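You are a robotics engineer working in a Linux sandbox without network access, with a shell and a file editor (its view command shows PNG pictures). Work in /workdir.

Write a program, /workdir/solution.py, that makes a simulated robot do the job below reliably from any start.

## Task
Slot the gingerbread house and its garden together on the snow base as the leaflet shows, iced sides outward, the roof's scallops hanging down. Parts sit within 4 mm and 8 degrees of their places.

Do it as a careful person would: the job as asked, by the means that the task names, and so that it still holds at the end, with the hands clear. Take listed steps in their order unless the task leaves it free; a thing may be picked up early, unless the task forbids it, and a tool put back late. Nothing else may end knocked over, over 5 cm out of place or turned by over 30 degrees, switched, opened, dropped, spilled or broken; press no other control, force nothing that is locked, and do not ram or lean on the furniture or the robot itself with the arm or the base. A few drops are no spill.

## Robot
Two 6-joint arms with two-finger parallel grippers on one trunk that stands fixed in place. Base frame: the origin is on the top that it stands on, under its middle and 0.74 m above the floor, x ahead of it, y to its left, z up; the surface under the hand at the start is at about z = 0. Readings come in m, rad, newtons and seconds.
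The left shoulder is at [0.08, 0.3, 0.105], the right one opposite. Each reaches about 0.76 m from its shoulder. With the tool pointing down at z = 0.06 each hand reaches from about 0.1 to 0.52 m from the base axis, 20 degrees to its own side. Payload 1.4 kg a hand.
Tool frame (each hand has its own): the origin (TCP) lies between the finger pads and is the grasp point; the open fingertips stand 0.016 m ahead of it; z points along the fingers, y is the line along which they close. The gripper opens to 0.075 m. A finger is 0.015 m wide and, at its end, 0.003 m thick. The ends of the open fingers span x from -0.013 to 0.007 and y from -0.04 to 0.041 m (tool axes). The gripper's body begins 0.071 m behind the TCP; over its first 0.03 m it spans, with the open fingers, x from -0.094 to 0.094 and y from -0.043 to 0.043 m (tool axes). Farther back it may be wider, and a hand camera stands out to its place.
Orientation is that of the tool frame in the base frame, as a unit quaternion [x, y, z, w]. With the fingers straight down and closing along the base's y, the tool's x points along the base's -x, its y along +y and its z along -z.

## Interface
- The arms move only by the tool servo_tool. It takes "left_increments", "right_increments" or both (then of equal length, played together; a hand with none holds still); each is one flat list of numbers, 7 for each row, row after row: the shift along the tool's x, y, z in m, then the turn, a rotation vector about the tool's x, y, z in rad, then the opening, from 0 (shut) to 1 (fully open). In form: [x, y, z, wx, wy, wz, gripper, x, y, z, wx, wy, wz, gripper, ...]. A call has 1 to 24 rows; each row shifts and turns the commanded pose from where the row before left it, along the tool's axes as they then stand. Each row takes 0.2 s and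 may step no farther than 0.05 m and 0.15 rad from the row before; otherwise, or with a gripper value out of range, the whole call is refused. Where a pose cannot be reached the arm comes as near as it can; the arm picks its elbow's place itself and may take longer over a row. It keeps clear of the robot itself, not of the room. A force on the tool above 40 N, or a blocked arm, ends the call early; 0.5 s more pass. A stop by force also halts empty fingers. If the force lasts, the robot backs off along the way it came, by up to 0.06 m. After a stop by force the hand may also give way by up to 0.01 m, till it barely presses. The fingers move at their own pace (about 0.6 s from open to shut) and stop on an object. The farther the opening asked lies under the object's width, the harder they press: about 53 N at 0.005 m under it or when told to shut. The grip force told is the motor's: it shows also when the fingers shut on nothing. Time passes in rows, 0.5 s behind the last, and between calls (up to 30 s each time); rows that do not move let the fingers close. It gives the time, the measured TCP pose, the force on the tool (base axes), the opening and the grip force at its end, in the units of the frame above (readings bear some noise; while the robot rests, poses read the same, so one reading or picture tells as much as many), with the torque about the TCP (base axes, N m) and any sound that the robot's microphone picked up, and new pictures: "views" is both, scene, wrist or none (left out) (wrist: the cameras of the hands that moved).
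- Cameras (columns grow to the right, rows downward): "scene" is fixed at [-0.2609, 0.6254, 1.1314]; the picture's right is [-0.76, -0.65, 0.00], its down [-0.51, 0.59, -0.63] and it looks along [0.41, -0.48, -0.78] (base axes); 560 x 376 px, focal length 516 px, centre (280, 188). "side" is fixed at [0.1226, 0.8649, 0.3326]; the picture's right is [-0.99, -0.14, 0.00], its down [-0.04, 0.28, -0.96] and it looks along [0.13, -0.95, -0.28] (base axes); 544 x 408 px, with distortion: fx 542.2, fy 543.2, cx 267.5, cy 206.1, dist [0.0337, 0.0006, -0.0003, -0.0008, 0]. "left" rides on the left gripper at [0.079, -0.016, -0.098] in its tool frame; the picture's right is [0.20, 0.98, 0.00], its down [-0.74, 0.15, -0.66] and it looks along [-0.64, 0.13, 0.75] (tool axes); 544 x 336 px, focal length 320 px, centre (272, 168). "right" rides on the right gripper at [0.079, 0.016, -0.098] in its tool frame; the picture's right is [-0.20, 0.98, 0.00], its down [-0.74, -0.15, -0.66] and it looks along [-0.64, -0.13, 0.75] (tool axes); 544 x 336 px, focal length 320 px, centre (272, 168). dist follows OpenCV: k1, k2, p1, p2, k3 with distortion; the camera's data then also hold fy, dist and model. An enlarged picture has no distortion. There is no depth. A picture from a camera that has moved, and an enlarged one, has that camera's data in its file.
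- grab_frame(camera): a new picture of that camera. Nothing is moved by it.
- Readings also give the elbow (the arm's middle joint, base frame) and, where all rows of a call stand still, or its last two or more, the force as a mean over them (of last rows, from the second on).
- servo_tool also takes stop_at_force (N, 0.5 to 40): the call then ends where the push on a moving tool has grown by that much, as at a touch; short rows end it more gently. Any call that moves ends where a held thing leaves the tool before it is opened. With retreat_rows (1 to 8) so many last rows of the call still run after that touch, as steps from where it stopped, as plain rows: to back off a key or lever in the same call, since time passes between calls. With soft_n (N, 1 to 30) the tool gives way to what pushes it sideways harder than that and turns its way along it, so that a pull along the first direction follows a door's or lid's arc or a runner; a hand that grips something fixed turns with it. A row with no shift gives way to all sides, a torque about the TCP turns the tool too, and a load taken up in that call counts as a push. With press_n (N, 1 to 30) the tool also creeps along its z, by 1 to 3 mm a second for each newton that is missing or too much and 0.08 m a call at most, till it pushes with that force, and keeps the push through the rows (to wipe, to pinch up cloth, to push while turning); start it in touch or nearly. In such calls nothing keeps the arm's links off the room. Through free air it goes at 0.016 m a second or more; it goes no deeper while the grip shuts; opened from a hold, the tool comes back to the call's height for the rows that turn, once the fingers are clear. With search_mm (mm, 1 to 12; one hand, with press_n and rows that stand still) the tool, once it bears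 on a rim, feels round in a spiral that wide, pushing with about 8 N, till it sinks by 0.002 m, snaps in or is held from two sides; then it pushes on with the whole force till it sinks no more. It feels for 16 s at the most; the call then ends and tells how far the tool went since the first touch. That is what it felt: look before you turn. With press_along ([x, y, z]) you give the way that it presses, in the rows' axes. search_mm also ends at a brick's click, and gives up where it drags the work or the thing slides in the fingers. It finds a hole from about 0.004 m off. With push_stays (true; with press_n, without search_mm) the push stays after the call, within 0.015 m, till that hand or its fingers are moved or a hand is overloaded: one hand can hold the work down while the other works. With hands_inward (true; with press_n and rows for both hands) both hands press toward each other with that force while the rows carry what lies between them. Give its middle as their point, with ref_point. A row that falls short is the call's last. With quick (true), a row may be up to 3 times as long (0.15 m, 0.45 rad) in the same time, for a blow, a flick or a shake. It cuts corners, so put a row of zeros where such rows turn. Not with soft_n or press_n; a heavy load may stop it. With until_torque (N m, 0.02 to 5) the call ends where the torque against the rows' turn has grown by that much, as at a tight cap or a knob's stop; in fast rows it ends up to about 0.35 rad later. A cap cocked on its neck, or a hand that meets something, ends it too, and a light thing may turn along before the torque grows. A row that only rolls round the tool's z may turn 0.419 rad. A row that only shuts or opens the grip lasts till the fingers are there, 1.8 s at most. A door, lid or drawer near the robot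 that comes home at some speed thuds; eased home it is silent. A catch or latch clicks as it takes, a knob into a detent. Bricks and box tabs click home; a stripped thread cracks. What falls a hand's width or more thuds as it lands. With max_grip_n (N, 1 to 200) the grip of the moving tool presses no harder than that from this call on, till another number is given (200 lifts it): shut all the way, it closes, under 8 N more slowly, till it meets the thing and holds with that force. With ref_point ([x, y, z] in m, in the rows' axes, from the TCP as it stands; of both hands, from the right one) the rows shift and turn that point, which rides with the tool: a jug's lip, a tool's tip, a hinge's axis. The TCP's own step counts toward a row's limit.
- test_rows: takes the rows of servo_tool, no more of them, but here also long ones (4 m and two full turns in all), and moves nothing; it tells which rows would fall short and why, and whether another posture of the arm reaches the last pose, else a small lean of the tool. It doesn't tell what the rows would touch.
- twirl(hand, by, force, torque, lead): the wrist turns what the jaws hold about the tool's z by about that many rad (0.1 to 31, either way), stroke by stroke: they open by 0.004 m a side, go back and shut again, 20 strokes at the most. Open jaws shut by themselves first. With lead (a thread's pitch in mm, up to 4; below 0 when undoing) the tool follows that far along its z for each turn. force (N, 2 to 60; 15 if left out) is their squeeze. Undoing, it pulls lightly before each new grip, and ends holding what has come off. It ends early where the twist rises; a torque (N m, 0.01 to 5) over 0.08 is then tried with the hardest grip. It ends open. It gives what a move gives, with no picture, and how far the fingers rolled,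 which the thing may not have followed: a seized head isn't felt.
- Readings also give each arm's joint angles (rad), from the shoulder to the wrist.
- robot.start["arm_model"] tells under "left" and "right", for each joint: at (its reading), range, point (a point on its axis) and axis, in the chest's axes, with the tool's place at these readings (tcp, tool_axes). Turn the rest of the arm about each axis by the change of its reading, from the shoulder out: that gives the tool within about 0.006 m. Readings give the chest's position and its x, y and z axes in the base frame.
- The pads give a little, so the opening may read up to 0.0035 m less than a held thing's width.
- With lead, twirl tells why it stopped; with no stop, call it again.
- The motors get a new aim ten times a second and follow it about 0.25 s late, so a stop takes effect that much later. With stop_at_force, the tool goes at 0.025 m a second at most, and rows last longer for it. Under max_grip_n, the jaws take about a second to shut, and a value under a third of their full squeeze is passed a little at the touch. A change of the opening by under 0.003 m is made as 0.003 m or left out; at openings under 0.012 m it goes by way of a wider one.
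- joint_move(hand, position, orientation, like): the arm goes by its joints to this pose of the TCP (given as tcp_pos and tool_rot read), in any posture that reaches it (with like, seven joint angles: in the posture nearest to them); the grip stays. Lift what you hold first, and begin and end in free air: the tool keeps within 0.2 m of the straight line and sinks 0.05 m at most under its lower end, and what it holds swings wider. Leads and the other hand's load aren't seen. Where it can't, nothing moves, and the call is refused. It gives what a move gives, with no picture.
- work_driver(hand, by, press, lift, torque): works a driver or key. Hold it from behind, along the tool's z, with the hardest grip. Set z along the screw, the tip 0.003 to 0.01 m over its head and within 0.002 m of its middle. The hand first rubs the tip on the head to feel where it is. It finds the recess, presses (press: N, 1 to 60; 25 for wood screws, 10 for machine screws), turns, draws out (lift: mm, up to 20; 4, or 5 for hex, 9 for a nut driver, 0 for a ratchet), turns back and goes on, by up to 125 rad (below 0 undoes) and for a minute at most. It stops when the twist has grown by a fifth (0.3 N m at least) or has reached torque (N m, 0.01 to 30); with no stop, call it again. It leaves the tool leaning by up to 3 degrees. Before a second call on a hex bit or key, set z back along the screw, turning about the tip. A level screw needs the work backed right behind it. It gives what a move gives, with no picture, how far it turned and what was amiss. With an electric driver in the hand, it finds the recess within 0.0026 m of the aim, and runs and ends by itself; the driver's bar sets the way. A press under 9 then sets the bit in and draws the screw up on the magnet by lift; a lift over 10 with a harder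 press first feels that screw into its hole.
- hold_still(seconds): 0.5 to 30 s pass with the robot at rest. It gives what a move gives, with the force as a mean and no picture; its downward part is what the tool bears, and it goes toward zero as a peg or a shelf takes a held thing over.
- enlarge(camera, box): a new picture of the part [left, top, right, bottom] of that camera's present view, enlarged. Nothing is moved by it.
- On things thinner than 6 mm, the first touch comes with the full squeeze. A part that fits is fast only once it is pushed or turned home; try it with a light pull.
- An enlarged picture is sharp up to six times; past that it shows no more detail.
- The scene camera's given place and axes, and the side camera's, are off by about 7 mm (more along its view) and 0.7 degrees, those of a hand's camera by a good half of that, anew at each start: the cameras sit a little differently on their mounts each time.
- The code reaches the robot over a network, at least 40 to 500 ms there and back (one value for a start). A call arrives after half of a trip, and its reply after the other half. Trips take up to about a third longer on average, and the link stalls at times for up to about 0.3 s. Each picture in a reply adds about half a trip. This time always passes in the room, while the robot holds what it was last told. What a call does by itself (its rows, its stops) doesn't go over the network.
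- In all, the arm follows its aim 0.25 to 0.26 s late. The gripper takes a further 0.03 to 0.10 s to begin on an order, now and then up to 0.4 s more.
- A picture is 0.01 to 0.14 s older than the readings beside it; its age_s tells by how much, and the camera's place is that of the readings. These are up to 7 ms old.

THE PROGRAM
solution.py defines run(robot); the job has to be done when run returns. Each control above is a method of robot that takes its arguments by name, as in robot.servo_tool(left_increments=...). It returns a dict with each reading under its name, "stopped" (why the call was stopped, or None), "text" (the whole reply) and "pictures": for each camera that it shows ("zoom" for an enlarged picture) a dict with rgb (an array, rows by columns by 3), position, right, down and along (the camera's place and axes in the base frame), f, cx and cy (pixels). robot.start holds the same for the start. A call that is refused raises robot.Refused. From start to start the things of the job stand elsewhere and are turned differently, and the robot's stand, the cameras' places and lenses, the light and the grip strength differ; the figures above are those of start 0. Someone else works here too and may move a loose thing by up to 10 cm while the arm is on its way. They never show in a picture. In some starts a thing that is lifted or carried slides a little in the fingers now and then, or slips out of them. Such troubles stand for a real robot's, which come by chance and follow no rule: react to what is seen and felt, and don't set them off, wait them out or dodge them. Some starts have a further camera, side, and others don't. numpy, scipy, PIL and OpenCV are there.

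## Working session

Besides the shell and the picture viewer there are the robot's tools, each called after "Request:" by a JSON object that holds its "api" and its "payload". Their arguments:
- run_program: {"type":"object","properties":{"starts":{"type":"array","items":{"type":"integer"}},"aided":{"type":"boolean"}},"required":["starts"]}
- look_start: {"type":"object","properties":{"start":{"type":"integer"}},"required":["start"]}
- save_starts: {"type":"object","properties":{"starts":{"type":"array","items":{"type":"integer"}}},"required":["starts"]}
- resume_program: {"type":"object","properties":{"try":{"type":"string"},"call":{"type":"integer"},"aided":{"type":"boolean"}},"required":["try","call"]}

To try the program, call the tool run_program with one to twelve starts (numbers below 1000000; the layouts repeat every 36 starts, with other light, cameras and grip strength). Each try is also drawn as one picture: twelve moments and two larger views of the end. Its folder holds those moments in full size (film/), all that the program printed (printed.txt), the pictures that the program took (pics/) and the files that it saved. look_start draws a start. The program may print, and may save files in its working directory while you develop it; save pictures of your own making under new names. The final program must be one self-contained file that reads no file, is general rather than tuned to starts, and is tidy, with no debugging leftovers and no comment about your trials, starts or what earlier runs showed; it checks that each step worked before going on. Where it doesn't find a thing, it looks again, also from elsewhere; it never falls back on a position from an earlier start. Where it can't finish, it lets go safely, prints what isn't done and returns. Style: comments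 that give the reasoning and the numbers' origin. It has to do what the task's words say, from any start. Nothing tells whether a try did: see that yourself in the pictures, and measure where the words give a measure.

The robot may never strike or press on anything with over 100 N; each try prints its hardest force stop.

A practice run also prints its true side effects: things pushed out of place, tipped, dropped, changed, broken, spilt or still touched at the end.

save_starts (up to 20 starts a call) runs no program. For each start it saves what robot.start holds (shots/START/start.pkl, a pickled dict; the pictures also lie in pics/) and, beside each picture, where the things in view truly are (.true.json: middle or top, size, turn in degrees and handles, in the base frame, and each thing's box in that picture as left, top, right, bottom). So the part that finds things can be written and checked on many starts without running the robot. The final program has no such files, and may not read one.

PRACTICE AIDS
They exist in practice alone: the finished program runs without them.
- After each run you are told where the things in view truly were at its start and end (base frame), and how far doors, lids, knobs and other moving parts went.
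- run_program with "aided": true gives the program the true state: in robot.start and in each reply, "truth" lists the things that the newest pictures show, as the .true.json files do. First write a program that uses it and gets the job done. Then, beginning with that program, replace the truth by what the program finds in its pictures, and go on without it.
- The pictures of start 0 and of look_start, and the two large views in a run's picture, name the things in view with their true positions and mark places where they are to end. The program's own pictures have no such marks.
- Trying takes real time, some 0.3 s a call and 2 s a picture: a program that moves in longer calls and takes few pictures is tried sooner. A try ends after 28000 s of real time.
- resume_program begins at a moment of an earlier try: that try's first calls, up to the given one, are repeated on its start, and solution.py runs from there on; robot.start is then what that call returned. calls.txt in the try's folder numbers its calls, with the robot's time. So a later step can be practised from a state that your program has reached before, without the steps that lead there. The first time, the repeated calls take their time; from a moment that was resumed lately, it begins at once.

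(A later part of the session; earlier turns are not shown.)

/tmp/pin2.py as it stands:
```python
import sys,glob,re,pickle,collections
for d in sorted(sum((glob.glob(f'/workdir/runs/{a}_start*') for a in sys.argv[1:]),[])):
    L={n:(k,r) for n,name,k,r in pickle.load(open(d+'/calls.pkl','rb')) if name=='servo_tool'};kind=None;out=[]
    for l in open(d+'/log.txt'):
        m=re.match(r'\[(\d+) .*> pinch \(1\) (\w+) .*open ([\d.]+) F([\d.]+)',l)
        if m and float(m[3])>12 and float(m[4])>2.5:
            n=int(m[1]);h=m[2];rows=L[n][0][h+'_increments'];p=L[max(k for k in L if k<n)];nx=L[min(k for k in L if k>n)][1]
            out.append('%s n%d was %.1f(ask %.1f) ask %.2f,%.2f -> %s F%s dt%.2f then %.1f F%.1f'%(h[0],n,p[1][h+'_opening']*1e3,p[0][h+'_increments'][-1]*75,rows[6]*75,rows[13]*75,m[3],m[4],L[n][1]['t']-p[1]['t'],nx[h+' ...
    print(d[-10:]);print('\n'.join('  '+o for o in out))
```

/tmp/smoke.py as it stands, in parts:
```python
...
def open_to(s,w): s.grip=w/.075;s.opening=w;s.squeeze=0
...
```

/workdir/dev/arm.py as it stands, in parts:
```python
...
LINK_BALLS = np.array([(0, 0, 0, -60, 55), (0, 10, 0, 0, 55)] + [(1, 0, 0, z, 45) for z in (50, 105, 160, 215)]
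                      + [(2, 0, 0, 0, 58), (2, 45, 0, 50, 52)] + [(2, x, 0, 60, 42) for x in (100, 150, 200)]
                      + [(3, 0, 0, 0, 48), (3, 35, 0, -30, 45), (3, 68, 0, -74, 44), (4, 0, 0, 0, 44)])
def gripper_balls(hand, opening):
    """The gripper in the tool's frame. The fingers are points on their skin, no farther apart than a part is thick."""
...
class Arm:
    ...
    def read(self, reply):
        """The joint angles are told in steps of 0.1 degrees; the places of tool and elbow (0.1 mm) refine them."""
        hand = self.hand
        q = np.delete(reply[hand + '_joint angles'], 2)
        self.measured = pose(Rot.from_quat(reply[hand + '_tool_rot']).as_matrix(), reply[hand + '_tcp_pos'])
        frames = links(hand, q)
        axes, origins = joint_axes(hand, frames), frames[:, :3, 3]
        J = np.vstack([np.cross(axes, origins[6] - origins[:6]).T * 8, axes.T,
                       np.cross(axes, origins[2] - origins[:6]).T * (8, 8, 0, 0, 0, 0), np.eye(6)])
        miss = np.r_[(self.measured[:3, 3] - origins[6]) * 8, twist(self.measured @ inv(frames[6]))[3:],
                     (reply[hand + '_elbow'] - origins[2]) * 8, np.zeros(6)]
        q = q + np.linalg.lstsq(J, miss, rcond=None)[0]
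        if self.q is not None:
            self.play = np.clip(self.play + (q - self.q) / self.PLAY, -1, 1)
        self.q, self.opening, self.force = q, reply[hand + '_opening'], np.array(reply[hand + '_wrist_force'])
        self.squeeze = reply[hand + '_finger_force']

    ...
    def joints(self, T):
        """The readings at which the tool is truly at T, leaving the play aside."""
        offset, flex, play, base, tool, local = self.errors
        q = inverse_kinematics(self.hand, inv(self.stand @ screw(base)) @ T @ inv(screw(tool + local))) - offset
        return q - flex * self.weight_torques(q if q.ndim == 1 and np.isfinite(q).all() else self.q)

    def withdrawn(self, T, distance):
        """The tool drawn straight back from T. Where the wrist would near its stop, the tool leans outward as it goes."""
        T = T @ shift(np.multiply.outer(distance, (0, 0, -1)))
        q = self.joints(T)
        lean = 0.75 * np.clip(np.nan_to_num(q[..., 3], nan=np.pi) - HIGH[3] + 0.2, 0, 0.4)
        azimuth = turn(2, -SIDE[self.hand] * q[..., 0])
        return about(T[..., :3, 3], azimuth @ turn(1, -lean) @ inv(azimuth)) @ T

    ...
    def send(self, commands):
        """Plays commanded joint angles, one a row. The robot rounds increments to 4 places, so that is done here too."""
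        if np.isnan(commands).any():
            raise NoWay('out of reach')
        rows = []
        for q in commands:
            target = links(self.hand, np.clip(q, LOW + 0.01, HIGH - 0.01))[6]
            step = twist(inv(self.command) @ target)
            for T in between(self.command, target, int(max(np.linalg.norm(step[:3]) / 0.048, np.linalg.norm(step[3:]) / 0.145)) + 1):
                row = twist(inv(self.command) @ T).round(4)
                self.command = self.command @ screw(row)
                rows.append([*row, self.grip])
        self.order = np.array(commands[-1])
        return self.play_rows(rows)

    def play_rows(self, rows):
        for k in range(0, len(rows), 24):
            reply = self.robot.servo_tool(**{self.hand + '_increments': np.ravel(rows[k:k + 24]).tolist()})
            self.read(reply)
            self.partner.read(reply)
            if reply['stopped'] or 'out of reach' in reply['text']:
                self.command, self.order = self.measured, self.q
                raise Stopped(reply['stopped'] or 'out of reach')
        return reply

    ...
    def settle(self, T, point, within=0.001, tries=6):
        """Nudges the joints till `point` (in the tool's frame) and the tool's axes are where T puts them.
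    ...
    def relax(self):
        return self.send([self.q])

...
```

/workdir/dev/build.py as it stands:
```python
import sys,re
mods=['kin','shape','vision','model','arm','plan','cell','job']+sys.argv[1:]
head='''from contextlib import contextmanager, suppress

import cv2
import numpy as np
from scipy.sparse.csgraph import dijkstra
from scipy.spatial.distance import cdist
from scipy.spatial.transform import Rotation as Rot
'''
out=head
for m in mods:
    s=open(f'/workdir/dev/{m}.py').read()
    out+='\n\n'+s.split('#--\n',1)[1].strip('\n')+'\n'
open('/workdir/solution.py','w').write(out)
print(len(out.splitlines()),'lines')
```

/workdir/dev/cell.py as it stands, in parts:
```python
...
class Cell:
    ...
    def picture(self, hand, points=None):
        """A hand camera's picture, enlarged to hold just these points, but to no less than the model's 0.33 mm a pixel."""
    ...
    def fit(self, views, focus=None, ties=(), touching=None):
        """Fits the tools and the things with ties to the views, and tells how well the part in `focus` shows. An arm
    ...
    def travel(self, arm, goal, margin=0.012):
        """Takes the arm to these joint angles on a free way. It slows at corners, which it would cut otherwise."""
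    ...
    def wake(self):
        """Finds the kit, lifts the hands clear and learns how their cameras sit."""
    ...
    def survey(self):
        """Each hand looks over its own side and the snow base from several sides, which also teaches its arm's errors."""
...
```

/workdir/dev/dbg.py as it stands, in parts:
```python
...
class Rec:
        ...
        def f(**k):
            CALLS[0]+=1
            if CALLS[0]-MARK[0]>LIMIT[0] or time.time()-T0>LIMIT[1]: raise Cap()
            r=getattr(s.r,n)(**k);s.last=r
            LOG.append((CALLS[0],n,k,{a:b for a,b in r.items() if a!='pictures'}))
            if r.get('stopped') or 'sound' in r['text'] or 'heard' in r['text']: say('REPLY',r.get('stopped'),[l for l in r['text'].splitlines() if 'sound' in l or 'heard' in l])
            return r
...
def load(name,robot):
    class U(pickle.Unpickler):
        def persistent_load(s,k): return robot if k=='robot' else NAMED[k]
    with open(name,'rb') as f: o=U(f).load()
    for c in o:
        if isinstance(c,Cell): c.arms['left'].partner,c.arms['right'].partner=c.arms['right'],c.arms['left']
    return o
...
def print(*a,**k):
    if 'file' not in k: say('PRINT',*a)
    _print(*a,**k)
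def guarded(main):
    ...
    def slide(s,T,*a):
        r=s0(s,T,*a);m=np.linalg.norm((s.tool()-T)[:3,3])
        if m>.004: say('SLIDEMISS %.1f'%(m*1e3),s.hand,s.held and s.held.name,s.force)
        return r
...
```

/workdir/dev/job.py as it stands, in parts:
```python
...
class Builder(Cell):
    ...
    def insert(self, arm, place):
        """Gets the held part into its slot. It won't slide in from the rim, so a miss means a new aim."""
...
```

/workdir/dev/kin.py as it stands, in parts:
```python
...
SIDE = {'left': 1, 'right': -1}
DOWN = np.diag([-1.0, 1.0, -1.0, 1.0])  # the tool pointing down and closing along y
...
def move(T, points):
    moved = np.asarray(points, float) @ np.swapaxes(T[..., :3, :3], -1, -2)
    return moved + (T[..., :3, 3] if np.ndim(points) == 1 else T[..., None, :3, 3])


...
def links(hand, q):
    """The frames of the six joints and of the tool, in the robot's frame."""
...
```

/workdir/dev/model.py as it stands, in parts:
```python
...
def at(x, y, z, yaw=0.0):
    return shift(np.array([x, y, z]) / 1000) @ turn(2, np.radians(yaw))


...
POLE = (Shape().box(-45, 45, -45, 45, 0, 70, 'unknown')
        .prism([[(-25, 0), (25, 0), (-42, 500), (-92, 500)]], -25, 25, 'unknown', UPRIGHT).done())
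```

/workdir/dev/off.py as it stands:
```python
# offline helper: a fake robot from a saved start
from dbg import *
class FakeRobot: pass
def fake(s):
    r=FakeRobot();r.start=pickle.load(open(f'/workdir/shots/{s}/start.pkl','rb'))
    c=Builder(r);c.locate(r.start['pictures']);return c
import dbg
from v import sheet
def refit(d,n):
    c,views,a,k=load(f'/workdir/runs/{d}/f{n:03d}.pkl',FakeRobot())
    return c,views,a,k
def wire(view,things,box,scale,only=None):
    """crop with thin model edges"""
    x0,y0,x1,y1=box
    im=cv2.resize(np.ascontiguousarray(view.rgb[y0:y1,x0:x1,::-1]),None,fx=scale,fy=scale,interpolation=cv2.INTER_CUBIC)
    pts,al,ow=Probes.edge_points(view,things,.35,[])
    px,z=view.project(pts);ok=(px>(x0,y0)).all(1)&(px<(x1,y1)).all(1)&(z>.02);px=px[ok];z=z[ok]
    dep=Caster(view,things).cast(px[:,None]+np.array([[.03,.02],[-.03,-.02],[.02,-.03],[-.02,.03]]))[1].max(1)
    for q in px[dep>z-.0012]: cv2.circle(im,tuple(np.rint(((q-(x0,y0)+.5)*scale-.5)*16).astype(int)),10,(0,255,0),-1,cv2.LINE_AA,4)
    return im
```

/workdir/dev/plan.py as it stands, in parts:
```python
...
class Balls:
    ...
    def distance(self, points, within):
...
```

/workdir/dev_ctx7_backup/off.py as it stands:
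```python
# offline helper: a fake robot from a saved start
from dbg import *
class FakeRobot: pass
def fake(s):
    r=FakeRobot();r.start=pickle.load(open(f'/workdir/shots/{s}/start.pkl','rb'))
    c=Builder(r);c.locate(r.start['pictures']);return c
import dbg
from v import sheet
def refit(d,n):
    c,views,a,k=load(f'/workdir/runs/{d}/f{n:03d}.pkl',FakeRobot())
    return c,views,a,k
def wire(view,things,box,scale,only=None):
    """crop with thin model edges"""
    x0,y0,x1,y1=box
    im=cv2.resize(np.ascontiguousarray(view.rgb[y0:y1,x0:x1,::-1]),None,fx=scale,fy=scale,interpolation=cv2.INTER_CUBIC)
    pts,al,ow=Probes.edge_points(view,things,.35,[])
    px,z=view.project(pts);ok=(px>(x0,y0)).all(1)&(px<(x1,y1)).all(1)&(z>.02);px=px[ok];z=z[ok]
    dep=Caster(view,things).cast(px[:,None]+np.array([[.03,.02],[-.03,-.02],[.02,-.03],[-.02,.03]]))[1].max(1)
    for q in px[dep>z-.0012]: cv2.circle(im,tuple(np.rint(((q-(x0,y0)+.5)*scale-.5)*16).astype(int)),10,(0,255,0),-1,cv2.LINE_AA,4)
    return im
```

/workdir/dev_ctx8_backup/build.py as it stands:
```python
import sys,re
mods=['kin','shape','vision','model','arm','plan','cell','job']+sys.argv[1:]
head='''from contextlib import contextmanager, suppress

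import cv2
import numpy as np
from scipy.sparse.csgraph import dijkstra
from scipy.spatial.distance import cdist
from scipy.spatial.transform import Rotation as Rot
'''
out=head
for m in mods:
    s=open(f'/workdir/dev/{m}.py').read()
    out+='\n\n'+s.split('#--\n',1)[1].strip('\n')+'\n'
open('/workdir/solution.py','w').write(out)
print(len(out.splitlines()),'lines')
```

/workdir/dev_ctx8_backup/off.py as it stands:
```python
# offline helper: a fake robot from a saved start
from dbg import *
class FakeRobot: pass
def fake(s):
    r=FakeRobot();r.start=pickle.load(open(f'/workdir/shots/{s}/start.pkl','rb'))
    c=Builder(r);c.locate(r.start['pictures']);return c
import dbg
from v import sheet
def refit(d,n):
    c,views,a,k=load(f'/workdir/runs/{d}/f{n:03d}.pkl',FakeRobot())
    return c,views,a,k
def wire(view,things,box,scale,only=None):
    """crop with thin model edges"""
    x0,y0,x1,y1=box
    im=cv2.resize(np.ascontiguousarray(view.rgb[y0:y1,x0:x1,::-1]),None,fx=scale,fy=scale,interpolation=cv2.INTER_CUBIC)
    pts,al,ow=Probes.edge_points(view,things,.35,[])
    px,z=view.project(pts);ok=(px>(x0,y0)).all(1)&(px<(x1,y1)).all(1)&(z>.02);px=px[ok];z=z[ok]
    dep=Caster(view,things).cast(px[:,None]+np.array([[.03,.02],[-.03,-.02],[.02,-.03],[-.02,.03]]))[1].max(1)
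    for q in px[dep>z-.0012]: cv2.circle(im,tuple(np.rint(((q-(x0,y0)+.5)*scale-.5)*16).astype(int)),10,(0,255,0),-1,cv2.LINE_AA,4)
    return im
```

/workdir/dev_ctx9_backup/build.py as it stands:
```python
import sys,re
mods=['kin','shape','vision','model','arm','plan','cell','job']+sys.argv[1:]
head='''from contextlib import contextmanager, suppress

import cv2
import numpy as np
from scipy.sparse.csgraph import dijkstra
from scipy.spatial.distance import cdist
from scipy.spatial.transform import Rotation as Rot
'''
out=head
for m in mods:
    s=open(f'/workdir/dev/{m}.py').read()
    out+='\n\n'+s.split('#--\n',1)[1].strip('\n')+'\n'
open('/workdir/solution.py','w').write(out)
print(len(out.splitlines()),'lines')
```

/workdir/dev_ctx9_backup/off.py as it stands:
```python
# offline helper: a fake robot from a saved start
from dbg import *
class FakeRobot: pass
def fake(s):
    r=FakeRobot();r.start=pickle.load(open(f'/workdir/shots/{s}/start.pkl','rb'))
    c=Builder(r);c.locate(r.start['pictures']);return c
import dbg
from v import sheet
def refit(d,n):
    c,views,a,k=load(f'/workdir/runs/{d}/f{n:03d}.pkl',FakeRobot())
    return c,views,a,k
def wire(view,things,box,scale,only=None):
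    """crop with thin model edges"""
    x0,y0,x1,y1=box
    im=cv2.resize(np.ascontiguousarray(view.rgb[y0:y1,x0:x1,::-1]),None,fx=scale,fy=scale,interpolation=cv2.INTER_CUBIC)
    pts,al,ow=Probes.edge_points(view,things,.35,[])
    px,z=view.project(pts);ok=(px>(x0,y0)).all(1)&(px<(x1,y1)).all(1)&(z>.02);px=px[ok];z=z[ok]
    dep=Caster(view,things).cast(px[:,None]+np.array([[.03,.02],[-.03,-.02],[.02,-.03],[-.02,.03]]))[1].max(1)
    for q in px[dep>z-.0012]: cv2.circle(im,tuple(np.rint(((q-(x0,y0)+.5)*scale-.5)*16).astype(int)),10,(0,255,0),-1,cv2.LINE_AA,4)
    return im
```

```bash
cd /workdir/dev; cat > /tmp/r1.py <<'E'
import sys,glob,warnings; sys.path.insert(0,'/workdir/dev'); warnings.simplefilter('ignore')
from off import *
from builtins import print
def balls(hand,q,op):
    fr=links(hand,q);g=gripper_balls(hand,op);f=fr[LINK_BALLS[:,0]]
    a=(f[:,:3,:3]@LINK_BALLS[:,1:4,None])[...,0]/1000+f[:,:3,3]
    return np.vstack([a,move(fr[6],g[:,:3])]),np.r_[LINK_BALLS[:,4]/1000,g[:,3]]
def gapsof(r):
    B={h:balls(h,np.delete(r[h+'_joint angles'],2),r[h+'_opening']) for h in SIDE}
    D=cdist(B['left'][0],B['right'][0])-B['left'][1][:,None]-B['right'][1];i,j=np.unravel_index(D.argmin(),D.shape)
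    P={h:POLE.distance(B[h][0],np.full(len(B[h][0]),1.))-B[h][1] for h in SIDE}
    return D.min()*1e3,i,j,{h:(round(P[h][2:].min()*1e3),int(P[h][2:].argmin()+2),(B[h][0][P[h][2:].argmin()+2]*1e3).round()) for h in SIDE}
ok=[];okp=[]
for d in sorted(glob.glob('/workdir/runs/05[014]_start*')):
    if not os.path.exists(d+'/calls.pkl'): continue
    L=pickle.load(open(d+'/calls.pkl','rb'));last=None
    for n,name,k,r in L:
        if name!='servo_tool': continue
        h='left' if 'left_increments' in k else 'right'
        g,i,j,P=gapsof(r)
        if 'out of reach' in r['text']:
            t=[l for l in r['text'].splitlines() if 'out of reach' in l][0];why=t[t.index('(row'):].split(': ')[1][:38]
            key=(why,round(g/5))
            if key!=last: print(d[-7:],n,h,why,'arm gap %.0f balls %d %d'%(g,i,j),'pole',P[h])
            last=key
        else: ok.append((round(g),int(i),int(j)));okp.append((P[h][0],P[h][1],tuple(P[h][2])))
print(sorted(set(ok))[:40]);print([(a,b,np.array(c).astype(int).tolist()) for a,b,c in sorted(set(okp))[:200:14]])
E
python3 /tmp/r1.py | sed -E 's/ +/ /g'
```

```text
_start0 2951 left joint 4 at its end (1 is at the should arm gap 72 balls 37 11 pole (138, 26, array([ -4., 185., 451.]))
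_start0 3014 left the arm would meet the other arm; shor arm gap 8 balls 34 11 pole (180, 26, array([ 37., 223., 290.]))
start16 1616 left the arm can't take that pose from this arm gap 88 balls 38 12 pole (219, 26, array([ 76., 250., 332.]))
start16 1010 left the arm can't take that pose from this arm gap 109 balls 38 12 pole (224, 2, array([ 43., 306., 137.]))
_start0 1059 left the arm would meet the other arm; shor arm gap 15 balls 157 11 pole (94, 38, array([ 59., 78., 327.]))
_start0 1142 left the arm would meet the other arm; shor arm gap 11 balls 133 9 pole (53, 130, array([ 27., 40., 362.]))
_start6 640 left the arm would meet the robot's body; s arm gap 1 balls 13 2 pole (26, 7, array([ 59., 39., 325.]))
_start6 680 left the arm would meet the robot's body; s arm gap -4 balls 13 2 pole (30, 7, array([ 66., 31., 315.]))
_start6 1104 left the arm would meet the robot's body; s arm gap 2 balls 13 3 pole (25, 7, array([ 56., 43., 330.]))
[(-6, 13, 1), (-5, 13, 1), (-5, 13, 2), (-4, 13, 1), (-4, 13, 2), (-3, 13, 2), (-2, 13, 2), (-1, 13, 1), (-1, 13, 2), (0, 13, 1), (0, 13, 2), (0, 13, 3), (1, 13, 2), (1, 13, 3), (2, 13, 2), (2, 13, 3), (2, 34, 13), (3, 13, 2), (5, 34, 12), (6, 157, 26), (7, 157, 26), (8, 6, 13), (9, 15, 13), (9, 38, 11), (9, 190, 13), (10, 6, 13), (10, 11, 13), (10, 15, 13), (10, 17, 26), (10, 38, 11), (10, 158, 13), (11, 13, 13), (11, 17, 26), (11, 156, 17), (11, 157, 26), (11, 158, 17), (12, 13, 3), (12, 34, 141), (12, 157, 26), (12, 158, 13)]
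[(1, 26, [15, -50, 132]), (18, 15, [51, -87, 80]), (23, 26, [27, -63, 208]), (25, 7, [57, 41, 326]), (26, 11, [44, -47, 390]), (30, 26, [21, 78, 148]), (32, 7, [67, 33, 317]), (36, 13, [-36, 105, 294]), (39, 26, [39, -79, 151]), (45, 26, [62, 61, 171]), (48, 26, [16, 97, 143]), (51, 26, [56, 75, 194]), (55, 26, [53, 83, 197]), (58, 218, [44, 47, 264]), (62, 11, [102, 24, 257])]
```

```bash
cd /workdir; cat > solution.py <<'E'
import numpy as np
def run(robot):
    def rows(*a,still=False):
        r=robot.servo_tool(right_increments=[float(v) for k,mm in enumerate(a) for v in (0,0,0 if still else .0002*(-1)**k*(1 if k<len(a)//2*2 else 0),0,0,0,mm/75)])
        return r['right_opening']*1e3,r['right_finger_force']
    W=16.6
    def series(name,f,n=14):
        out=[]
        for k in range(n): out.append(f(k))
        print(name,' '.join(out))
    def s1(k,far=14,under=1.0):
        p,_=rows(W+far+.3*(k%3),still=True);aim=p+round(W-under-p);o,F=rows(aim+.1,aim+1.4);return '%.1f>%.1f/%.0f'%(aim,o,F)
    series('cur',s1,24)
    series('far30',lambda k:s1(k,30),16)
    series('near5',lambda k:s1(k,5),12)
    def s2(k,far):
        p,_=rows(W+far,still=True);a=W-.1*k+.3;o,F=rows(a,a);return '%.1f>%.1f/%.0f'%(a,o,F)
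    series('single14',lambda k:s2(k,14))
    series('single4',lambda k:s2(k,4))
    def s3(k):
        rows(W+8,still=True);p,_=rows(W+2,still=True);a=p-1.7;o,F=rows(a,a);return '%.1f,%.1f>%.1f/%.0f'%(p,a,o,F)
    series('min3',s3)
    rows(32,still=True)
E
```

```text
(no output)
```

Request:
{"api": "resume_program", "payload": {"try": "052_start5", "call": 72}}

```text
start 5: the program ran to its end; ended at 383 s after 203 calls; force stops 0; side effects: none; picture: runs/055_start5/film.png
truly, at the start (base frame, m): gingerbread side wall middle [0.24, 0.25, 0.047], turned -90.0 degrees; gingerbread side wall middle [0.31, 0.25, 0.047], turned -90.0 degrees; gingerbread door gable middle [0.4, -0.2, 0.071], turned -90.0 degrees; gingerbread window gable middle [0.475, -0.2, 0.071], turned -90.0 degrees; gingerbread roof panel middle [0.39, 0.25, 0.045], turned -90.0 degrees; gingerbread roof panel middle [0.465, 0.25, 0.045], turned -90.0 degrees; gingerbread ridge strip middle [0.3, 0.392, 0.026], turned -90.0 degrees; gingerbread chimney middle [0.47, -0.305, 0.027], turned -108.0 degrees; gumdrop middle [0.344, -0.333, 0.02], turned 160.0 degrees; peppermint stick middle [0.385, -0.345, 0.042], turned -90.0 degrees; gingerbread fence middle [0.24, -0.155, 0.03], turned -90.0 degrees; gumdrop middle [0.293, -0.24, 0.02], turned -97.0 degrees; peppermint stick middle [0.455, -0.345, 0.042], turned -90.0 degrees; gingerbread fence middle [0.24, -0.245, 0.03], turned -90.0 degrees; gingerbread fir tree middle [0.32, -0.155, 0.05], turned -90.0 degrees; gingerbread man middle [0.32, -0.24, 0.047], turned -90.0 degrees
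truly, at the end (base frame, m): gingerbread side wall middle [0.24, 0.25, 0.047], turned -90.0 degrees; gingerbread side wall middle [0.31, 0.25, 0.047], turned -90.0 degrees; gingerbread door gable middle [0.4, -0.2, 0.071], turned -90.0 degrees; gingerbread window gable middle [0.475, -0.2, 0.071], turned -90.0 degrees; gingerbread roof panel middle [0.39, 0.25, 0.045], turned -90.0 degrees; gingerbread roof panel middle [0.465, 0.25, 0.045], turned -90.0 degrees; gingerbread ridge strip middle [0.3, 0.392, 0.026], turned -90.0 degrees; gingerbread chimney middle [0.47, -0.305, 0.027], turned -108.0 degrees; gumdrop middle [0.345, -0.337, 0.02], turned 160.0 degrees; peppermint stick middle [0.385, -0.345, 0.042], turned -90.0 degrees; gingerbread fence middle [0.24, -0.155, 0.03], turned -90.0 degrees; gumdrop middle [0.293, -0.24, 0.02], turned -97.0 degrees; peppermint stick middle [0.455, -0.345, 0.042], turned -90.0 degrees; gingerbread fence middle [0.24, -0.245, 0.03], turned -90.0 degrees; gingerbread fir tree middle [0.32, -0.155, 0.05], turned -90.0 degrees; gingerbread man middle [0.32, -0.24, 0.047], turned -90.0 degrees
cur 15.4>16.2/4 15.3>16.2/5 16.1>16.5/2 15.5>16.2/4 15.3>16.2/5 16.1>16.5/3 15.5>16.2/4 15.3>16.2/4 16.1>16.5/2 15.5>16.2/4 15.3>16.2/5 16.1>16.5/1 15.5>16.2/4 15.3>16.2/5 16.1>16.5/2 15.5>16.2/4 16.1>16.5/2 15.6>16.2/3 15.2>15.9/5 16.1>16.5/2 15.3>15.7/13 15.8>16.2/3 15.3>16.2/4 16.1>16.5/2
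far30 15.4>16.2/4 16.0>16.5/2 15.5>16.2/4 15.2>15.9/4 16.0>16.5/2 15.5>16.2/4 15.2>15.9/4 16.0>16.5/2 15.5>16.2/4 15.2>16.2/5 16.0>16.5/2 15.5>16.2/4 15.2>15.9/4 16.0>16.5/3 15.5>16.2/4 15.2>15.9/5
near5 15.9>16.2/2 15.4>15.9/3 15.9>16.2/2 15.3>15.9/3 15.9>16.2/1 16.1>16.2/0 15.3>15.7/3 15.6>15.9/2 15.9>16.2/1 15.1>15.7/3 15.6>15.9/2 15.9>16.2/1
single14 16.9>17.0/0 16.8>17.0/0 16.7>17.0/0 16.6>17.0/0 16.5>16.2/0 16.4>16.2/0 16.3>16.2/0 16.2>16.2/0 16.1>16.2/0 16.0>16.2/0 15.9>16.2/0 15.8>16.2/0 15.7>16.2/0 15.6>16.2/0
single4 16.9>17.0/0 16.8>17.0/0 16.7>17.0/0 16.6>16.2/0 16.5>16.2/0 16.4>16.2/0 16.3>16.2/0 16.2>16.2/0 16.1>16.2/0 16.0>16.2/0 15.9>16.2/0 15.8>16.2/0 15.7>16.2/0 15.6>15.7/2
min3 18.6,16.9>18.6/0 18.6,16.9>18.6/0 18.6,16.9>18.6/0 18.6,16.9>18.6/0 18.6,16.9>18.6/0 18.6,16.9>18.6/0 18.6,16.9>18.6/0 18.6,16.9>18.6/0 18.6,16.9>18.6/0 18.6,16.9>18.6/0 18.6,16.9>18.6/0 18.6,16.9>18.6/0 18.6,16.9>18.6/0 18.6,16.9>18.6/0
```

```bash
cd /workdir/dev; cp x.py x_full.py; cat > x.py <<'E'
from dbg import *
#--
LIMIT[0]=5000
def main(robot):
    b=Builder(robot);b.wake();b.survey();arm=b.arms['right']
    T=at(420,-345,32)@DOWN
    arm.open_to(.045);b.travel(arm,arm.joints(arm.withdrawn(T,.045)));b.fit([b.picture('right')]);arm.slide(T);arm.settle(T,np.zeros(3));arm.relax()
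    def rows(*a,still=False):
        r=robot.servo_tool(right_increments=[float(v) for k,mm in enumerate(a) for v in (0,0,0 if still else .0002*(-1)**k*(1 if k<len(a)//2*2 else 0),0,0,0,mm/75)])
        return r['right_opening']*1e3,r['right_finger_force']
    rows(20,20,still=True);arm.read(robot.last);arm.command=arm.measured;arm.relax
    W=28.0
    def series(name,f,n=14): print(name,' '.join(f(k) for k in range(n)))
    def s1(k,far=14,under=.8):
        p,_=rows(W+far+.3*(k%3),still=True);aim=p+round(W-under-p);o,F=rows(aim+.1,aim+1.4);return '%.0f'%F
    series('cur',s1,30)
    series('far30',lambda k:s1(k,30),30)
    series('near5',lambda k:s1(k,5),30)
    def s2(k,far):
        p,_=rows(W+far+.3*(k%3),still=True);a=W-.08*k+.3;o,F=rows(a,a);return '%.1f>%.1f/%.0f'%(a,o,F)
    series('single14',lambda k:s2(k,14),24)
    series('single4',lambda k:s2(k,4),24)
    rows(45,still=True)
run=guarded(main)
E
python3 build.py dbg x
```

```text
2235 lines
```

Request:
{"api": "run_program", "payload": {"starts": [1,0]}}

```text
start 1: the program ran to its end; ended at 526 s after 325 calls; force stops 0; side effects: none; picture: runs/056_start1/film.png
truly, at the start (base frame, m): gingerbread side wall middle [0.24, 0.25, 0.047], turned -90.0 degrees; gingerbread side wall middle [0.31, 0.25, 0.047], turned -90.0 degrees; gingerbread door gable middle [0.4, -0.2, 0.071], turned -90.0 degrees; gingerbread window gable middle [0.475, -0.2, 0.071], turned -90.0 degrees; gingerbread roof panel middle [0.39, 0.25, 0.045], turned -90.0 degrees; gingerbread roof panel middle [0.465, 0.25, 0.045], turned -90.0 degrees; gingerbread ridge strip middle [0.3, 0.392, 0.026], turned -90.0 degrees; gingerbread chimney middle [0.22, -0.331, 0.027], turned 45.0 degrees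; gumdrop middle [0.278, -0.219, 0.02], turned -85.0 degrees; peppermint stick middle [0.385, -0.345, 0.042], turned -90.0 degrees; gingerbread fence middle [0.24, -0.155, 0.03], turned -90.0 degrees; gumdrop middle [0.367, -0.204, 0.02], turned 131.0 degrees; peppermint stick middle [0.455, -0.345, 0.042], turned -90.0 degrees; gingerbread fence middle [0.24, -0.245, 0.03], turned -90.0 degrees; gingerbread fir tree middle [0.32, -0.155, 0.05], turned -90.0 degrees; gingerbread man middle [0.32, -0.24, 0.047], turned -90.0 degrees
truly, at the end (base frame, m): gingerbread side wall middle [0.24, 0.25, 0.047], turned -90.0 degrees; gingerbread side wall middle [0.31, 0.25, 0.047], turned -90.0 degrees; gingerbread door gable middle [0.4, -0.2, 0.071], turned -90.0 degrees; gingerbread window gable middle [0.475, -0.2, 0.071], turned -90.0 degrees; gingerbread roof panel middle [0.39, 0.25, 0.045], turned -90.0 degrees; gingerbread roof panel middle [0.465, 0.25, 0.045], turned -90.0 degrees; gingerbread ridge strip middle [0.3, 0.392, 0.026], turned -90.0 degrees; gingerbread chimney middle [0.22, -0.331, 0.027], turned 45.0 degrees; gumdrop middle [0.278, -0.219, 0.02], turned -85.0 degrees; peppermint stick middle [0.385, -0.345, 0.042], turned -90.0 degrees; gingerbread fence middle [0.24, -0.155, 0.03], turned -90.0 degrees; gumdrop middle [0.367, -0.204, 0.02], turned 131.0 degrees; peppermint stick middle [0.455, -0.345, 0.042], turned -90.0 degrees; gingerbread fence middle [0.24, -0.245, 0.03], turned -90.0 degrees; gingerbread fir tree middle [0.32, -0.155, 0.05], turned -90.0 degrees; gingerbread man middle [0.32, -0.24, 0.047], turned -90.0 degrees
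cur 1 6 1 0 1 1 0 1 5 1 1 5 1 1 5 1 1 5 1 0 5 1 0 6 0 1 5 0 1 5
far30 6 6 6 1 1 6 6 6 6 6 7 5 6 1 5 6 6 5 6 0 6 6 6 1 1 6 6 6 0 5
near5 6 0 6 1 6 1 6 6 1 5 5 0 5 5 0 6 6 6 6 1 5 6 1 5 6 6 0 6 6 0
single14 28.3>28.0/0 28.2>28.0/0 28.1>28.0/0 28.1>28.2/0 28.0>28.2/0 27.9>28.2/0 27.8>28.2/0 27.7>28.2/0 27.7>28.0/5 27.6>27.8/58 27.5>27.8/58 27.4>28.0/6 27.3>28.0/5 27.3>28.0/6 27.2>28.0/12 27.1>28.0/12 27.0>28.0/12 26.9>28.0/12 26.9>28.0/12 26.8>28.0/18 26.7>28.0/18 26.6>28.0/18 26.5>28.0/18 26.5>28.0/11
single4 28.3>28.0/1 28.2>28.0/0 28.1>28.0/0 28.1>28.0/0 28.0>28.2/1 27.9>28.2/0 27.8>28.2/0 27.7>28.2/0 27.7>28.0/5 27.6>27.8/58 27.5>27.8/58 27.4>28.0/6 27.3>28.0/6 27.3>28.0/6 27.2>28.0/12 27.1>28.0/12 27.0>28.0/12 26.9>28.0/12 26.9>28.0/12 26.8>28.0/18 26.7>28.0/18 26.6>28.0/18 26.5>28.0/17 26.5>28.0/12

start 0: the program ran to its end; ended at 463 s after 324 calls; force stops 0; side effects: none; picture: runs/056_start0/film.png
truly, at the start (base frame, m): gingerbread side wall middle [0.24, 0.25, 0.047], turned -90.0 degrees; gingerbread side wall middle [0.31, 0.25, 0.047], turned -90.0 degrees; gingerbread door gable middle [0.4, -0.2, 0.071], turned -90.0 degrees; gingerbread window gable middle [0.475, -0.2, 0.071], turned -90.0 degrees; gingerbread roof panel middle [0.39, 0.25, 0.045], turned -90.0 degrees; gingerbread roof panel middle [0.465, 0.25, 0.045], turned -90.0 degrees; gingerbread ridge strip middle [0.3, 0.392, 0.026], turned -90.0 degrees; gingerbread chimney middle [0.29, -0.421, 0.01], turned -2.0 degrees; gumdrop middle [0.371, -0.233, 0.02], turned -55.0 degrees; peppermint stick middle [0.385, -0.345, 0.042], turned -90.0 degrees; gingerbread fence middle [0.24, -0.155, 0.03], turned -90.0 degrees; gumdrop middle [0.486, -0.354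, 0.02], turned -74.0 degrees; peppermint stick middle [0.455, -0.345, 0.042], turned -90.0 degrees; gingerbread fence middle [0.24, -0.245, 0.03], turned -90.0 degrees; gingerbread fir tree middle [0.32, -0.155, 0.05], turned -90.0 degrees; gingerbread man middle [0.32, -0.24, 0.047], turned -90.0 degrees
truly, at the end (base frame, m): gingerbread side wall middle [0.24, 0.25, 0.047], turned -90.0 degrees; gingerbread side wall middle [0.31, 0.25, 0.047], turned -90.0 degrees; gingerbread door gable middle [0.4, -0.2, 0.071], turned -90.0 degrees; gingerbread window gable middle [0.475, -0.2, 0.071], turned -90.0 degrees; gingerbread roof panel middle [0.39, 0.25, 0.045], turned -90.0 degrees; gingerbread roof panel middle [0.465, 0.25, 0.045], turned -90.0 degrees; gingerbread ridge strip middle [0.3, 0.392, 0.026], turned -90.0 degrees; gingerbread chimney middle [0.29, -0.421, 0.01], turned -2.0 degrees; gumdrop middle [0.371, -0.233, 0.02], turned -55.0 degrees; peppermint stick middle [0.385, -0.345, 0.042], turned -90.0 degrees; gingerbread fence middle [0.24, -0.155, 0.03], turned -90.0 degrees; gumdrop middle [0.486, -0.354, 0.02], turned -74.0 degrees; peppermint stick middle [0.455, -0.345, 0.042], turned -90.0 degrees; gingerbread fence middle [0.24, -0.245, 0.03], turned -90.0 degrees; gingerbread fir tree middle [0.32, -0.155, 0.05], turned -90.0 degrees; gingerbread man middle [0.32, -0.24, 0.047], turned -90.0 degrees
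cur 0 5 6 0 5 0 5 0 1 5 1 0 5 0 0 5 0 0 0 5 1 5 0 0 5 1 0 6 5 1
far30 5 0 5 5 0 0 5 0 5 0 5 1 5 1 0 4 0 0 5 0 5 5 5 5 1 5 6 6 6 6
near5 5 0 0 0 0 0 0 1 1 5 1 1 0 1 2 0 0 1 5 0 0 5 0 5 1 0 0 0 1 1
single14 28.3>28.1/0 28.2>28.1/0 28.1>28.3/0 28.1>28.3/0 28.0>28.3/0 27.9>28.3/0 27.8>28.3/0 27.7>28.3/0 27.7>28.1/4 27.6>27.9/52 27.5>27.9/52 27.4>28.1/6 27.3>28.1/6 27.3>28.1/5 27.2>28.1/10 27.1>28.1/11 27.0>28.1/11 26.9>28.1/11 26.9>28.1/11 26.8>28.1/16 26.7>28.1/16 26.6>28.1/16 26.5>28.1/17 26.5>28.1/16
single4 28.3>28.1/0 28.2>28.1/0 28.1>28.1/0 28.1>28.1/1 28.0>28.3/0 27.9>28.3/0 27.8>28.3/0 27.7>28.3/0 27.7>28.1/4 27.6>28.1/0 27.5>28.1/5 27.4>28.1/5 27.3>28.1/5 27.3>28.1/5 27.2>28.1/11 27.1>28.1/11 27.0>28.1/11 26.9>28.1/11 26.9>28.1/10 26.8>28.1/16 26.7>28.1/16 26.6>28.1/16 26.5>28.1/16 26.5>28.1/15
```

```bash
cd /workdir; python3 /tmp/pin2.py 054 | sed -E 's/ then.*//; s/\(ask [0-9.]+\)//' | paste -sd' ' | sed -E 's/ +/ /g; s/(05?4_start|54_start)/\n\1/g; s/ [lr] n[0-9]+ was/ |/g'; python3 - <<'E'
import pickle
for d,ns in (('051_start1',(504,568,777)),('051_start0',(496,599,655)),('054_start0',(749,))):
    L={n:(name,k,r) for n,name,k,r in pickle.load(open(f'/workdir/runs/{d}/calls.pkl','rb'))}
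    for n in ns:
        print(d,n,[(L[m][0][:5],L[m][2].get('t'),len(list(L[m][1].values())[0])//7 if L[m][0]=='servo_tool' else '') for m in range(n-3,n+1)])
print(L[749][2]['text'][:200]); print(L[749][1])
E
```

```text
054_start0 | 49.9 ask 35.00,36.30 -> 35.8 F5.0 dt1.30 | 31.7 ask 15.80,17.10 -> 16.6 F4.4 dt1.20 | 32.0 ask 16.10,17.40 -> 16.6 F3.1 dt1.30 | 31.7 ask 15.80,17.10 -> 16.4 F3.5 dt1.30 | 32.6 ask 15.70,17.00 -> 16.4 F4.0 dt1.30 
054_start1 | 50.0 ask 35.10,36.40 -> 35.2 F13.6 dt1.50 | 31.8 ask 15.90,17.20 -> 16.0 F13.3 dt1.70 | 31.8 ask 15.90,17.20 -> 15.8 F13.7 dt1.70 | 32.0 ask 16.10,17.40 -> 16.4 F3.1 dt1.50 | 31.8 ask 15.90,17.20 -> 16.4 F3.1 dt1.50 | 32.4 ask 19.50,20.80 -> 20.0 F3.1 dt1.50 
54_start16 | 50.0 ask 35.10,36.40 -> 35.8 F5.0 dt1.20 | 31.6 ask 15.70,17.00 -> 16.2 F3.7 dt1.20 | 32.2 ask 16.30,17.60 -> 16.7 F2.6 dt1.20 | 31.8 ask 15.90,17.20 -> 16.4 F3.2 dt1.20 | 32.1 ask 16.20,17.50 -> 16.7 F3.8 dt1.10 | 34.0 ask 19.10,20.40 -> 19.7 F5.2 dt1.30 
054_start2 
054_start6 | 50.1 ask 35.20,36.50 -> 35.8 F5.5 dt1.30 | 32.2 ask 16.30,17.60 -> 16.5 F3.0 dt1.20 | 33.9 ask 19.00,20.30 -> 19.6 F16.5 dt1.70 
054_start7 
051_start1 504 [('servo', 932.9, 1), ('servo', 939.0, 2), ('servo', 940.5, 3), ('servo', 942.0, 2)]
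051_start1 568 [('servo', 1061.9, 3), ('servo', 1063.4, 2), ('servo', 1064.9, 3), ('servo', 1066.6, 2)]
051_start1 777 [('grab_', None, ''), ('servo', 1523.2, 1), ('servo', 1524.3, 1), ('servo', 1526.1, 2)]
051_start0 496 [('servo', 808.6, 1), ('servo', 809.6, 1), ('servo', 810.5, 1), ('servo', 812.0, 2)]
051_start0 599 [('servo', 964.9, 3), ('servo', 966.2, 2), ('servo', 967.5, 3), ('servo', 968.8, 2)]
051_start0 655 [('servo', 1063.4, 3), ('servo', 1064.6, 2), ('servo', 1065.9, 3), ('servo', 1067.4, 2)]
054_start0 749 [('servo', 1282.5, 1), ('servo', 1283.4, 1), ('servo', 1284.2, 1), ('servo', 1285.9, 2)]
t: 1285.9
left_tcp_pos: [0.2926, 0.3006, 0.1875]
left_tool_rot: [0.007, 0.966, 0.0, 0.26]
left_wrist_force: [-1.1, 0.1, 0.9]
left_wrist_torque: [-0.06, 0.07, 0.03]
left_opening: 0.0749
left_finger_for
{'right_increments': [0.0, 0.0, 0.0002, 0.0, 0.0, 0.0, 0.2573333333333334, 0.0, 0.0, -0.0002, 0.0, 0.0, 0.0, 0.27466666666666667]}
```

```bash
cd /workdir; python3 - <<'E'
import pickle
for d in ('056_start1','056_start0'):
    L=[(n,k,r) for n,name,k,r in pickle.load(open(f'/workdir/runs/{d}/calls.pkl','rb')) if name=='servo_tool']
    out=[]
    for (m,_,p),(n,k,r) in zip(L,L[1:]):
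        x=k.get('right_increments')
        if x and len(x)==14 and x[2]==.0002: out.append('%.1f/%.0f'%(r['t']-p['t'],r['right_finger_force']))
    for a,b in ((0,30),(30,60),(60,90),(90,114),(114,138)): print(d[-1],' '.join(out[a:b]))
E
sed -n '/^1[0-9][0-9] /p' runs/055_start5/calls.txt | head -0; awk 'NR>72&&NR<=122{printf "%.1f ",$2-t} {t=$2}' runs/055_start5/calls.txt
```

```text
1 2.1/1 1.4/6 2.0/1 2.5/0 2.0/1 2.0/1 2.2/0 2.3/1 1.6/5 2.0/1 2.2/1 1.7/5 2.0/1 2.4/1 1.5/5 2.1/1 2.2/1 1.5/5 2.1/1 2.2/0 1.5/5 2.0/1 2.2/0 1.6/6 2.1/0 2.3/1 1.3/5 2.1/0 2.4/1 1.5/5
1 1.5/6 1.6/6 1.5/6 2.2/1 2.3/1 1.5/6 1.5/6 1.5/6 1.5/6 1.5/6 1.5/7 1.5/5 1.5/6 2.2/1 1.6/5 1.5/6 1.5/6 1.5/5 1.5/6 2.2/0 1.5/6 1.5/6 1.5/6 2.2/1 2.3/1 1.6/6 1.5/6 1.6/6 2.6/0 1.5/5
1 1.4/6 2.3/0 1.7/6 2.2/1 1.5/6 2.3/1 1.5/6 1.3/6 2.3/1 1.3/5 1.5/5 2.2/0 1.6/5 1.3/5 2.7/0 1.5/6 1.3/6 1.4/6 1.3/6 2.1/1 1.3/5 1.3/6 2.3/1 1.3/5 1.5/6 1.3/6 2.3/0 1.5/6 1.7/6 2.3/0
1 1.4/0 1.8/0 1.5/0 1.5/0 1.5/0 1.6/0 1.5/0 1.5/0 1.5/5 1.8/58 1.7/58 2.3/6 1.5/5 1.5/6 1.8/12 2.1/12 2.2/12 2.3/12 2.3/12 1.7/18 1.8/18 1.7/18 1.7/18 1.6/11
1 1.3/1 1.3/0 1.2/0 1.5/0 1.5/1 1.5/0 1.3/0 1.3/0 1.5/5 1.9/58 1.3/58 2.2/6 1.5/6 1.5/6 2.0/12 2.0/12 1.8/12 1.8/12 2.2/12 1.7/18 1.5/18 1.7/18 1.3/17 1.5/12
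0 1.8/0 1.3/5 1.4/6 1.8/0 1.3/5 2.2/0 1.3/5 2.0/0 2.0/1 1.3/5 2.0/1 2.0/0 1.3/5 2.1/0 2.1/0 1.3/5 2.1/0 2.0/0 2.0/0 1.2/5 2.1/1 1.7/5 2.0/0 2.1/0 1.3/5 2.0/1 2.0/0 1.3/6 1.1/5 2.1/1
0 1.3/5 2.0/0 1.2/5 1.2/5 2.0/0 2.0/0 1.2/5 2.1/0 1.3/5 2.0/0 1.3/5 2.0/1 1.3/5 2.3/1 2.0/0 1.2/4 2.0/0 2.1/0 1.3/5 2.1/0 1.3/5 1.3/5 1.3/5 1.5/5 2.0/1 1.3/5 1.3/6 1.3/6 1.2/6 1.3/6
0 1.1/5 2.1/0 2.1/0 1.8/0 1.8/0 2.1/0 1.8/0 2.1/1 2.0/1 1.1/5 2.1/1 2.1/1 1.8/0 2.0/1 2.1/2 1.8/0 2.1/0 1.8/1 1.2/5 2.0/0 2.1/0 1.1/5 2.0/0 1.1/5 2.1/1 1.8/0 1.8/0 1.8/0 2.2/1 2.1/1
0 1.2/0 1.3/0 1.3/0 1.4/0 1.2/0 1.1/0 1.2/0 1.2/0 1.3/4 1.8/52 1.4/52 2.0/6 1.3/6 1.3/5 1.8/10 1.5/11 2.0/11 1.9/11 2.0/11 1.5/16 1.5/16 1.4/16 1.5/17 1.8/16
0 1.1/0 1.0/0 1.3/0 1.3/1 1.2/0 1.1/0 1.3/0 1.1/0 1.3/4 1.2/0 1.1/5 1.3/5 1.5/5 1.3/5 1.6/11 1.6/11 1.7/11 1.6/11 1.6/10 1.4/16 1.5/16 1.5/16 1.5/16 1.6/15
1.3 1.3 1.1 1.3 1.0 1.3 1.0 1.3 1.0 1.3 1.0 1.3 1.0 1.3 1.1 1.2 1.0 1.3 1.0 1.3 1.1 1.2 1.0 1.3 1.0 1.3 1.1 1.2 1.1 1.0 1.1 1.2 1.1 1.4 1.1 1.3 1.0 1.3 1.2 1.3 1.1 1.2 1.1 1.2 1.1 1.3 1.1 1.2 1.1 1.2 
```

```bash
cd /workdir; ls; ls dev; wc -l dev/*.py; ls runs | tail -20
```

```text
dev
dev_ctx7_backup
dev_ctx8_backup
dev_ctx9_backup
pics
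runs
shots
solution.py
start0
arm.py
build.py
cal.py
calp.py
cell.py
dbg.py
job.py
kin.py
lg.sh
log.txt
model.py
off.py
old
plan.py
sh.py
shape.py
t.py
tc.py
v.py
vision.py
x.py
x_full.py
   281 dev/arm.py
    16 dev/build.py
    41 dev/cal.py
     9 dev/calp.py
   313 dev/cell.py
   153 dev/dbg.py
   457 dev/job.py
   115 dev/kin.py
   138 dev/model.py
    20 dev/off.py
   154 dev/plan.py
     8 dev/sh.py
   205 dev/shape.py
    12 dev/t.py
    16 dev/tc.py
    49 dev/v.py
   393 dev/vision.py
    24 dev/x.py
     4 dev/x_full.py
  2408 total
050_start0
050_start16
050_start2
051_start0
051_start1
051_start16
051_start2
051_start4
051_start5
052_start1
052_start5
054_start0
054_start1
054_start16
054_start2
054_start6
054_start7
055_start5
056_start0
056_start1
```

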